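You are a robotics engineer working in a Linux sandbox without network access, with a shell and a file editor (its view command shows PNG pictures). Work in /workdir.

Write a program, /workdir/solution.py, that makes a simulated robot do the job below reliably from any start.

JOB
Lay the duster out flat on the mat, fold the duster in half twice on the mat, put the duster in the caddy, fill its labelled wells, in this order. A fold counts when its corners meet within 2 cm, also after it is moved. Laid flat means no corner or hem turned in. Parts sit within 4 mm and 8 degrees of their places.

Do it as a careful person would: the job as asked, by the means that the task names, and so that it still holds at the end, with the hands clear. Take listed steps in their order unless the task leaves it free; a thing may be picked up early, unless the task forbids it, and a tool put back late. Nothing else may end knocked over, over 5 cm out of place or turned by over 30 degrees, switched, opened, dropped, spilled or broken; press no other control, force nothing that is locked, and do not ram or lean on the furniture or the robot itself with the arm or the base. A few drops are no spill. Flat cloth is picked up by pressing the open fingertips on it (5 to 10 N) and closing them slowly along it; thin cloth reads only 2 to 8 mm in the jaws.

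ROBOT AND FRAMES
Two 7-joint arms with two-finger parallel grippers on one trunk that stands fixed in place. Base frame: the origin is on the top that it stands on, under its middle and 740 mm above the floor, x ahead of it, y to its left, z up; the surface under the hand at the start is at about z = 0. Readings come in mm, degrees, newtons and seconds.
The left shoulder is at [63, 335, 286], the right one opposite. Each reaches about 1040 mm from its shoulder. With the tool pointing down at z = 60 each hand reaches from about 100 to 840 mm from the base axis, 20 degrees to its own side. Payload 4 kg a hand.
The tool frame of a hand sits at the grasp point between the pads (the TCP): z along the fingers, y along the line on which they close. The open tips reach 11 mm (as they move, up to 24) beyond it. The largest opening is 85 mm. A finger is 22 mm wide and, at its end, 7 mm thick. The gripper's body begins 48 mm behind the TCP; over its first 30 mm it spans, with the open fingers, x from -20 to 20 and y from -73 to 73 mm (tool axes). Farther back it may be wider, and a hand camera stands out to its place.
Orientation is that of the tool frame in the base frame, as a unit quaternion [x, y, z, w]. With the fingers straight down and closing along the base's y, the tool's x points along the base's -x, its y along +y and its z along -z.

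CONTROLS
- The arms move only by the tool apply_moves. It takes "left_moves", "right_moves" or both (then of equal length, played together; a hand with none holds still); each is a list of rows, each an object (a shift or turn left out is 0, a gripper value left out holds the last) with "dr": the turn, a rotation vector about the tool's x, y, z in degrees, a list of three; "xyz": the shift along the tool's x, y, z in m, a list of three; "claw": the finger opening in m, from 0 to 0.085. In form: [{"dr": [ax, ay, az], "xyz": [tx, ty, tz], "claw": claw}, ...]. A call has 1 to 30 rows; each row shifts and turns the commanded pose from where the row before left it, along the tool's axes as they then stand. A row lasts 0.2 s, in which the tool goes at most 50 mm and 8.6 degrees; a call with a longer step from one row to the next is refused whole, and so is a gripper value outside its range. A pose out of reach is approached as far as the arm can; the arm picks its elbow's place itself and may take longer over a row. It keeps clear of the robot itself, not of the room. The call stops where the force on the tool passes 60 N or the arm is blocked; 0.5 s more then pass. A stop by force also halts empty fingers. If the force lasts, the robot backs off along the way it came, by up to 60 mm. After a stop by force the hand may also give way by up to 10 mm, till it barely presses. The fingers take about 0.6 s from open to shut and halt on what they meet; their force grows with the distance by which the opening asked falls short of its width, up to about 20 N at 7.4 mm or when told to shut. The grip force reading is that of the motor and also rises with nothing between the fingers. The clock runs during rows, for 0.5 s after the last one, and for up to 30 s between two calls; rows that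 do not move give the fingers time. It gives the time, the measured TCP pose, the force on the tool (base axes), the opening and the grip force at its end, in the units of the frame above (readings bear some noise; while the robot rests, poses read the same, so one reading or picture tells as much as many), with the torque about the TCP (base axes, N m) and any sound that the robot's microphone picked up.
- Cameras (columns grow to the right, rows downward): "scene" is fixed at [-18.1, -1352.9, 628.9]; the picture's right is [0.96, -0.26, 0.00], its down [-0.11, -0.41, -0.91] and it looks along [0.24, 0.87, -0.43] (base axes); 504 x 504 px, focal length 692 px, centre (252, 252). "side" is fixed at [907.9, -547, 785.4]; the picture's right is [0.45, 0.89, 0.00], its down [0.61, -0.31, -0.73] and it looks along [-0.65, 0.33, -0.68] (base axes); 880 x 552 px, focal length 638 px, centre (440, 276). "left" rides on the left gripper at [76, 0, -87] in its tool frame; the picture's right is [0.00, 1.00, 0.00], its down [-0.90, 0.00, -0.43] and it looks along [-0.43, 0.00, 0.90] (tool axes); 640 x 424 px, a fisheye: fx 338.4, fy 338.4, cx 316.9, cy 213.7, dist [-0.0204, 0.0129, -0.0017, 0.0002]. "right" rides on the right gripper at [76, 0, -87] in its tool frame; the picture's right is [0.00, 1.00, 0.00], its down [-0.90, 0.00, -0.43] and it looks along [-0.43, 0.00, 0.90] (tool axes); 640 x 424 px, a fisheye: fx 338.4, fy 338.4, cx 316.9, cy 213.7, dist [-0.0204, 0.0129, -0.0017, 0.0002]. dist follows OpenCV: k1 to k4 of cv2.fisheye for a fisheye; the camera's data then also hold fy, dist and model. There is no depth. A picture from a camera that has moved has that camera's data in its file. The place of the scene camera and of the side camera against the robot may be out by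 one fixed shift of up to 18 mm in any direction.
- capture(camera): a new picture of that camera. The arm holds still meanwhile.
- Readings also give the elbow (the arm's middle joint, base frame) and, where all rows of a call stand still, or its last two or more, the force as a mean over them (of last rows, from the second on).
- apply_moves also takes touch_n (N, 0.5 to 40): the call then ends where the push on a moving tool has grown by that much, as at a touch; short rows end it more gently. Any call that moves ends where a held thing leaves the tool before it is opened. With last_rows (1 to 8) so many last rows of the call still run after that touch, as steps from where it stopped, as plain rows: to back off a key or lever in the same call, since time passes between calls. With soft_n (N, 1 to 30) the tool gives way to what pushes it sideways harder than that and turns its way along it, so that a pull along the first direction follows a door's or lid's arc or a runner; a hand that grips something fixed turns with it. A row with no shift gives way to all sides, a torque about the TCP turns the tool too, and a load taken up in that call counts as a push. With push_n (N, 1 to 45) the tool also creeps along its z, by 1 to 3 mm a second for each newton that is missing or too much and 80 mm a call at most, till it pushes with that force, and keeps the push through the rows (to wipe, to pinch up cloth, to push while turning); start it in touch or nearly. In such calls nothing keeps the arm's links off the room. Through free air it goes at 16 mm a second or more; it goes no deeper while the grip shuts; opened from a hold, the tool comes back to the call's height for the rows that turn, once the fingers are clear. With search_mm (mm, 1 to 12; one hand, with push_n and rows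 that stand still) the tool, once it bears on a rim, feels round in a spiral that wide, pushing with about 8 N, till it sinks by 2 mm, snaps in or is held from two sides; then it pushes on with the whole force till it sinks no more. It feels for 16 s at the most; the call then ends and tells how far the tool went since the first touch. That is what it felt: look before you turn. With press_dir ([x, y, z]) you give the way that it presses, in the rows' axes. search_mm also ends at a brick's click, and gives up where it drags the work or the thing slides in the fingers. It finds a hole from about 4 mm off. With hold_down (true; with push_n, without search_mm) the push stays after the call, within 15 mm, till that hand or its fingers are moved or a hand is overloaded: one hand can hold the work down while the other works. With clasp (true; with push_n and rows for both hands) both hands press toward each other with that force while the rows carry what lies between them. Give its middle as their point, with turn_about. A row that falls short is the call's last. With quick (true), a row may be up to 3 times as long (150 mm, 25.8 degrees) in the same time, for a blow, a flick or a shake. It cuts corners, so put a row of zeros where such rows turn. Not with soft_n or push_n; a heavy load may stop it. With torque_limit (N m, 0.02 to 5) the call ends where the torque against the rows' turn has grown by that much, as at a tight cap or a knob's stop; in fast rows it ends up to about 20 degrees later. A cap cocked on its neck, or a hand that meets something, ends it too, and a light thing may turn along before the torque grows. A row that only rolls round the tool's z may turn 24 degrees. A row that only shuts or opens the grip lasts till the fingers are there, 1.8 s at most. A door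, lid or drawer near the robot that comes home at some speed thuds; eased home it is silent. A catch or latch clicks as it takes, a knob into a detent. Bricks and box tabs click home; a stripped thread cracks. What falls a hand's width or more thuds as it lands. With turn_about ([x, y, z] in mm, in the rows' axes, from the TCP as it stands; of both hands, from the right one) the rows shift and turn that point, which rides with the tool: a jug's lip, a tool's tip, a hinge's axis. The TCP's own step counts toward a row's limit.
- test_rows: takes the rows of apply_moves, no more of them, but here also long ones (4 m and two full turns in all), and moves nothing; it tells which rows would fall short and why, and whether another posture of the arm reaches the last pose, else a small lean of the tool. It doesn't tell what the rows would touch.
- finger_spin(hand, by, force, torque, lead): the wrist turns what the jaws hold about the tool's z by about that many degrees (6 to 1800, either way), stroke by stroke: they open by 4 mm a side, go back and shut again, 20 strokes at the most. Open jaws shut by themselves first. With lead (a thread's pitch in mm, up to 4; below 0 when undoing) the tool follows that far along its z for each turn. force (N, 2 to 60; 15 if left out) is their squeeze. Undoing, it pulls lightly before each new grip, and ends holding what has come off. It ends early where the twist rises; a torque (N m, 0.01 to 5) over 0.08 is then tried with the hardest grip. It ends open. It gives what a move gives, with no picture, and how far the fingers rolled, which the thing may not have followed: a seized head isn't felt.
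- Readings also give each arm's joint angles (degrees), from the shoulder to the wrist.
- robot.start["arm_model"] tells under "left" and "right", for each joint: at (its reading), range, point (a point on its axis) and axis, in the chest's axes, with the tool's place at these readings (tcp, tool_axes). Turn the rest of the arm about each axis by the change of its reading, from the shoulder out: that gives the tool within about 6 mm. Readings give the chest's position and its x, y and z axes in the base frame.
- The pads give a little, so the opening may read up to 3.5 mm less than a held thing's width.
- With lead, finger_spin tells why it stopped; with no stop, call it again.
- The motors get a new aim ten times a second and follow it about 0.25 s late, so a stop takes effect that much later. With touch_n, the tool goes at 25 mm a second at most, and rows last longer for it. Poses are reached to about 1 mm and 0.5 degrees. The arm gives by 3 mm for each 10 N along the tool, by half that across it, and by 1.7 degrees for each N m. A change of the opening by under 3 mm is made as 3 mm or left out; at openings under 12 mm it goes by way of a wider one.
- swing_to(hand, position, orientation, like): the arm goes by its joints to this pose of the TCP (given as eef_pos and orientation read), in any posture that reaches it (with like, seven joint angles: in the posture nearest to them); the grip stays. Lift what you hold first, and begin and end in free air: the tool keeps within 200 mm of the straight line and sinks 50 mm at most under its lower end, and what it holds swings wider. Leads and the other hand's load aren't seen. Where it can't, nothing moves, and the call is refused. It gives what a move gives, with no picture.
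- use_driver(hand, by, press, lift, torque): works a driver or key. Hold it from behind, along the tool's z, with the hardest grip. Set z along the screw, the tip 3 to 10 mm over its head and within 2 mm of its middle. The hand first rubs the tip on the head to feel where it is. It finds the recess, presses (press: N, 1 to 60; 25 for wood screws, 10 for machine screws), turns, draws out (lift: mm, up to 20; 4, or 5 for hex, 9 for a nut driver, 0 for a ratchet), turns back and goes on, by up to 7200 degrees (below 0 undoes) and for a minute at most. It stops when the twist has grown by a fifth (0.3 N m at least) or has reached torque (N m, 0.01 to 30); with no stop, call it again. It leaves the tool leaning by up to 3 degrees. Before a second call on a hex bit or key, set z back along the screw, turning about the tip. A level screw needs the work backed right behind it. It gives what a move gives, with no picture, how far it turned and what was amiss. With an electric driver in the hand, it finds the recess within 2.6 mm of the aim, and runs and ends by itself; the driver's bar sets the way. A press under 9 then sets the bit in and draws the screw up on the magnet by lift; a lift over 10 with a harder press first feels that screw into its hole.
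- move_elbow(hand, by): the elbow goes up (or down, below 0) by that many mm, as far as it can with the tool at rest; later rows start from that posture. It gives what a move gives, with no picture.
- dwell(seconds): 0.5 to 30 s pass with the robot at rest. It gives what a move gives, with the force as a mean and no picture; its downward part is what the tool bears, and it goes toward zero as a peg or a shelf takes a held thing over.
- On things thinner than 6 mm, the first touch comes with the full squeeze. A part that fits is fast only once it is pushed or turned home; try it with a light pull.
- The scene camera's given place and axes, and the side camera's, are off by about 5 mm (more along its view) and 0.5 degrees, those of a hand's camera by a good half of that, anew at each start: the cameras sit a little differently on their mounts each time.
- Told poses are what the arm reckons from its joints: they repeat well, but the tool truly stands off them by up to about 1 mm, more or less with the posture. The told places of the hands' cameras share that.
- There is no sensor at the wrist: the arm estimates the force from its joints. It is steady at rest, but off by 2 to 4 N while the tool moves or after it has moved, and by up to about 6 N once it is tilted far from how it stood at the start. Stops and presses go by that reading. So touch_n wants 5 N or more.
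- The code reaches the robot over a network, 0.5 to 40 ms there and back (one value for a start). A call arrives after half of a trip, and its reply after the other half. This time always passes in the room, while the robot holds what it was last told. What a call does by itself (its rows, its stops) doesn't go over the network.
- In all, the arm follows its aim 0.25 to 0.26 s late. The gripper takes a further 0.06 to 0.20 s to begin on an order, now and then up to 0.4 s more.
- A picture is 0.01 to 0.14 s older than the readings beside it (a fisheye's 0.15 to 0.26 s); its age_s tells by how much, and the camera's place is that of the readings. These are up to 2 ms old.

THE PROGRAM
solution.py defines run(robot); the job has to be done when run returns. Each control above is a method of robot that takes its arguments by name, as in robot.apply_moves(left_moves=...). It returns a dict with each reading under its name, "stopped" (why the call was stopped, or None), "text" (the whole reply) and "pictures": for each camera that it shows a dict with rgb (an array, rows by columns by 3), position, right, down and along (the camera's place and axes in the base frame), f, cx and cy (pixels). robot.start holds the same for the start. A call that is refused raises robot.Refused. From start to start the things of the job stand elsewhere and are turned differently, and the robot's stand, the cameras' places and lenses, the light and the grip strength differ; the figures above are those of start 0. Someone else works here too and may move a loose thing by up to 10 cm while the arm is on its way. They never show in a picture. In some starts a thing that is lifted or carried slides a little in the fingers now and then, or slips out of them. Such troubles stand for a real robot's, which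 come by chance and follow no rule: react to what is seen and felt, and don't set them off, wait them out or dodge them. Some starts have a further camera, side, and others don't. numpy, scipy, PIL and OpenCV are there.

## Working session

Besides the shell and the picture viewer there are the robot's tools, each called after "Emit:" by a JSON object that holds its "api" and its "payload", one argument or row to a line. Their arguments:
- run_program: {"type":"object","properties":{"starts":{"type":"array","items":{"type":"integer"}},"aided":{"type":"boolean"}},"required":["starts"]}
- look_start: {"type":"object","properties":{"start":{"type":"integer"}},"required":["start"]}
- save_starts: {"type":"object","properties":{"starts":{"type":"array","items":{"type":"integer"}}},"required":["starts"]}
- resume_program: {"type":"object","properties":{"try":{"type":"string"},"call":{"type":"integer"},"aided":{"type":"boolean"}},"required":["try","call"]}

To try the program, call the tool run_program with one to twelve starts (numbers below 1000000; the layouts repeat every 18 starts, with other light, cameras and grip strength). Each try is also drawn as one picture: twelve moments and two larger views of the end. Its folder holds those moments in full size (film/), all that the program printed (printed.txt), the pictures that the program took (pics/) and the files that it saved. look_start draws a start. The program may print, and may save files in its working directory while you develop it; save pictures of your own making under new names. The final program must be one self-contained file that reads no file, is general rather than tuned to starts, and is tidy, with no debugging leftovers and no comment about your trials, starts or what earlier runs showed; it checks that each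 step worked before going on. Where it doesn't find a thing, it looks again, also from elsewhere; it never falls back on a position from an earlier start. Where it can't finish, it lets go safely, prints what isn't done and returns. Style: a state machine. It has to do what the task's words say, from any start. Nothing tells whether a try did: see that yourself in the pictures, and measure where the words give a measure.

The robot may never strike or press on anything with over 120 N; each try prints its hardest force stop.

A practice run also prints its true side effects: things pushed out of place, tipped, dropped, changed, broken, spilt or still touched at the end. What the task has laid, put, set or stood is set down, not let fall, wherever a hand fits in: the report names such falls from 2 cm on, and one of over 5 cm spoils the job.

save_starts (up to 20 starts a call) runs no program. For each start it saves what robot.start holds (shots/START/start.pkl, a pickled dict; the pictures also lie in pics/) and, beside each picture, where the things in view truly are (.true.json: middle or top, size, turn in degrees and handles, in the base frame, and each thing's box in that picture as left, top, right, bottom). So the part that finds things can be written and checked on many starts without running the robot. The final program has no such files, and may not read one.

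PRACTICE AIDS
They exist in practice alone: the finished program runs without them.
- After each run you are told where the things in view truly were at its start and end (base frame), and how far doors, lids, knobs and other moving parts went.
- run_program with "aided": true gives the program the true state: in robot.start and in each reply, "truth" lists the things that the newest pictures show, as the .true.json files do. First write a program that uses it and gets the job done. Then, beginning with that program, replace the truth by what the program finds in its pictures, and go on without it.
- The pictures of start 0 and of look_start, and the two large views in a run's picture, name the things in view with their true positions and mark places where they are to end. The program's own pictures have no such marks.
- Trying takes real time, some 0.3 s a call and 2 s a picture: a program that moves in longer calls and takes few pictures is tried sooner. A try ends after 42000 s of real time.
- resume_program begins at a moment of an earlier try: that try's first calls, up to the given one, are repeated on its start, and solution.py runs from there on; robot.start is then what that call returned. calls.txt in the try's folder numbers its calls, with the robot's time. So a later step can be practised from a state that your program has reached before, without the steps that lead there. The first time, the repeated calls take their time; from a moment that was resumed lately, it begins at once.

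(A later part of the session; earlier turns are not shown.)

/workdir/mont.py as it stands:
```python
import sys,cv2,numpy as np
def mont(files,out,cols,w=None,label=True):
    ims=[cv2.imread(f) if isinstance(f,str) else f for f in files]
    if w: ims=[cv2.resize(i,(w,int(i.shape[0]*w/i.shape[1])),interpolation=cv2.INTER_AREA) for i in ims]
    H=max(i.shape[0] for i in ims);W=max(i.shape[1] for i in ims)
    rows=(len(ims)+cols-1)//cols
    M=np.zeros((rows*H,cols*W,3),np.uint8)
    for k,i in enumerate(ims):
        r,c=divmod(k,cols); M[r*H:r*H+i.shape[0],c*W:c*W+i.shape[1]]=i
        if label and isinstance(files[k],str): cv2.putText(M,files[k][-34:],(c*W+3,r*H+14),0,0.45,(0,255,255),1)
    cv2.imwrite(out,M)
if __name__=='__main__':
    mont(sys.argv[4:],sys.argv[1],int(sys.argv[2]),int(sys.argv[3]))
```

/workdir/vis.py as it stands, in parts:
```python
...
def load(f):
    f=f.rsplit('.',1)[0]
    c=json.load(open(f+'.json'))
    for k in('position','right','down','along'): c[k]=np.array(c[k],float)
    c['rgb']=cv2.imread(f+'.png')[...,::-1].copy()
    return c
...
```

View /workdir/v/b.png

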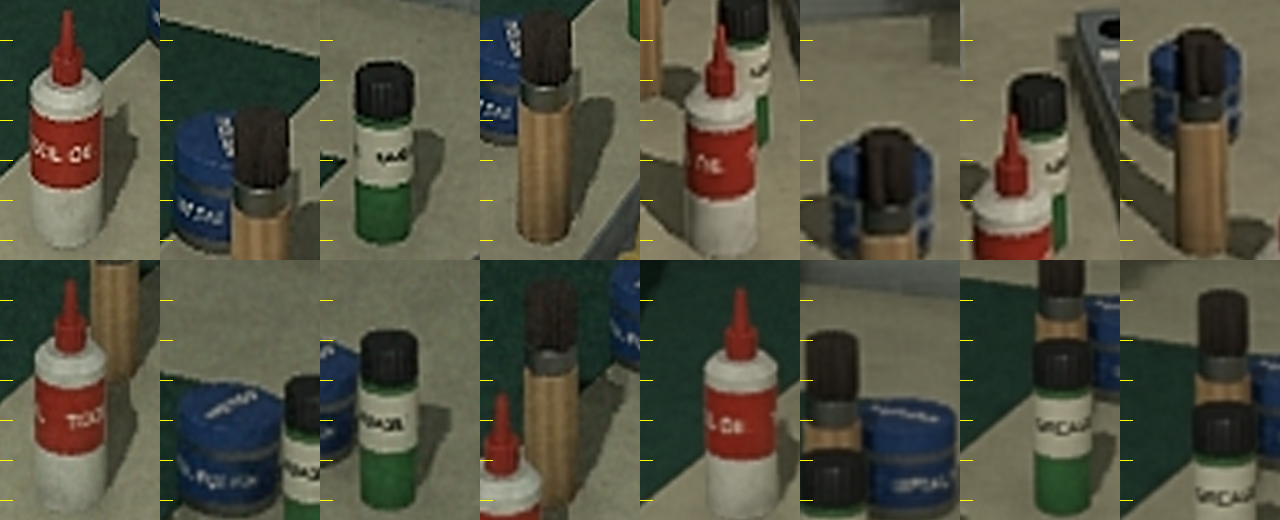

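```bash
cd /workdir; tail -32 runs/059_start4/log.txt | cut -c1-200; python3 - <<'EOF'
from vis import *
import json
from lib0 import uv
ims=[]
for s in range(18):
    c=load(f'shots/{s}/pics/000_right.png')
    ims.append(cv2.resize(c['rgb'][...,::-1],(320,212),interpolation=cv2.INTER_AREA))
    c=load(f'shots/{s}/pics/000_left.png')
    ims.append(cv2.resize(c['rgb'][...,::-1],(320,212),interpolation=cv2.INTER_AREA))
from mont import mont
mont(ims,'v/b.png',6)
EOF
```

```text
t=104.0 rt=1 r [ 409.3 -169.3  204.6] F=[0.6, -1.3, -0.3] gap=78.7 g=0.1 J=[-40  12   4 115  -3  63 -41] elb=[ 210 -193  698] 
t=105.7 rt=1 r [ 412.  -169.6   89. ] F=[-0.1, 0.5, 0.7] gap=24.1 g=0.0 J=[-42  26   1 124  -4  40 -40] elb=[ 306 -190  665] 
t=106.6 rt=1 r [ 412.9 -169.5   32.8] F=[0.7, 0.7, 0.0] gap=24.1 g=0.1 J=[-42  34   1 126  -6  30 -38] elb=[ 362 -188  633] 
t=110.1 rt=10 r [ 413.7 -169.7   31.3] F=[2.2, 0.6, 7.0] gap=2.0 g=24.9 J=[-42  34   1 126  -6  29 -38] elb=[ 364 -189  633] 
   duster [ 499.2 -100.4   17. ] own [[391, -179, 17], [585, -226, 5], [617, -68, 5], [403, 10, 5]] D (297, 297) open 0.34 top 53.0 {}
swing left [ 66.8  46.8   0.2  58.6   4.8  53.1 -12.9] 0.0
t=113.1 rt=8 l [337.8  21.7 203.9] F=[1.1, 0.4, 2.6] gap=85.1 g=0.1 J=[ 67  47   0  58   5  54 -13] elb=[-54 163 573] 
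t=115.3 rt=5 l [410.2  -6.3  91.6] F=[1.3, 0.0, 0.9] gap=25.5 g=0.0 J=[ 67  66   0  40   5  53 -13] elb=[ 16 134 460] 
t=116.2 rt=2 l [408.8  -6.6  33.8] F=[1.6, 1.3, 3.2] gap=25.5 g=0.1 J=[ 67  69   0  43   5  47 -14] elb=[ 25 129 436] 
t=125.1 rt=26 l [410.7  -7.4  30.6] F=[-1.1, 1.0, 7.2] gap=2.5 g=25.0 J=[ 67  70   0  42   5  47 -13] elb=[ 28 131 432] 
   duster [ 499.2 -100.4   17. ] own [[391, -179, 17], [585, -227, 5], [617, -68, 5], [404, -6, 5]] D (285, 285) open 0.34 top 53.0 {}
t=127.0 rt=6 l [417.   -8.   97.7] F=[0.0, -0.3, 2.7] gap=2.5 g=25.2 J=[ 66  67   0  35   5  56 -12] elb=[ 21 134 451] 
t=127.0 rt=6 r [ 407.8 -169.1  100.6] F=[0.2, -0.3, 0.3] gap=2.0 g=25.0 J=[-41  24   2 124  -5  42 -39] elb=[ 294 -189  671] 
t=131.7 rt=15 l [324.7 222.7 419. ] F=[1.1, 0.1, 2.5] gap=2.5 g=24.6 J=[47 30 -3 52  1 70  5] elb=[-130  268  649] 
t=131.7 rt=15 r [325.2 -73.2 419.9] F=[-0.9, -2.0, 0.5] gap=1.7 g=25.1 J=[-24  -9 -12  94   2  98 -23] elb=[  67 -224  702] 
   duster [345.8  75.7 255. ] own [[302, -77, 403], [344, -112, 107], [359, 240, 87], [321, 225, 393]] D (352, 452) open 0.2 top 409.0 {}
   duster [345.8  75.7 255. ] own [[302, -77, 403], [344, -111, 107], [359, 240, 87], [321, 225, 393]] D (352, 452) open 0.2 top 409.0 {}
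t=135.4 rt=10 l [ 89.9 217.6 170.4] F=[1.5, -0.6, 1.7] gap=2.5 g=24.8 J=[ 49  20  -5 111   5  39   3] elb=[-197  267  681] 
t=135.4 rt=10 r [ 89.7 -78.7 171. ] F=[-0.9, -1.4, 0.3] gap=1.7 g=24.8 J=[ 10  16 -57 133   9  63 -94] elb=[ 196 -107  691] 
   duster [172.5  70.7  48. ] own [[71, -93, 162], [301, -117, 1], [325, 238, 1], [78, 221, 147]] D (417, 447) open 0.71 top 162.0 {}
   duster [172.5  70.7  48. ] own [[71, -93, 162], [301, -117, 1], [325, 238, 1], [78, 221, 147]] D (417, 447) open 0.71 top 162.0 {}
t=138.2 rt=9 l [-61.8 198.8  35.7] F=[0.0, 1.2, 0.8] gap=2.5 g=24.6 J=[ 45  31 -11 136   2  13   8] elb=[-127  275  648] 
t=138.2 rt=9 r [-53.  -92.1  50.7] F=[-0.4, -1.2, 0.1] gap=1.7 g=24.9 J=[  77   38  -35  131   27   41 -158] elb=[ -4  23 621] 
   duster [94.  57.3  5. ] own [[-73, -95, 31], [259, -130, 1], [273, 228, 1], [-77, 203, 14]] D (473, 474) open 0.94 top 42.0 {}
t=139.4 rt=3 l [-61.8 198.8  35.7] F=[0.0, 1.3, 0.5] gap=35.3 g=0.0 J=[ 45  31 -11 136   2  13   8] elb=[-127  275  648] 
t=139.4 rt=3 r [-53.  -92.1  50.7] F=[-0.4, -1.2, 0.1] gap=34.7 g=0.0 J=[  77   38  -35  131   27   41 -158] elb=[ -4  23 621] 
t=140.9 rt=2 l [-51.5 209.4 156.1] F=[0.5, 0.2, 0.0] gap=60.5 g=0.1 J=[ 39  12 -14 126  -3  41  14] elb=[-257  285  698] 
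t=140.9 rt=2 r [-42.5 -97.4 170.9] F=[-0.1, -0.1, 0.8] gap=59.6 g=0.1 J=[  65   18  -47  125   10   62 -143] elb=[ 89 -73 687] 
t=143.5 rt=1 r [101.1  -0.4 299.5] F=[-0.7, 0.1, 0.3] gap=59.6 g=0.1 J=[ 48  -9   6 117  -6  80 -41] elb=[ 134 -261  702] 
t=146.2 rt=1 r [328.9  59.6 251.9] F=[1.0, -1.0, 1.1] gap=59.6 g=0.0 J=[ 26  14  25 104  -6  74   2] elb=[ 164 -102  694] 
t=148.3 rt=1 l [ 58.8  59.  380.1] F=[0.3, 0.3, 1.5] gap=85.1 g=0.1 J=[ 62  12 -19  81  11  78 -37] elb=[-256  250  697] 
   duster [94.  57.3  4. ] own [[-86, -113, 18], [259, -130, 1], [273, 228, 1], [-78, 218, 9]] D (495, 495) open 0.98 top 22.0 {}
```

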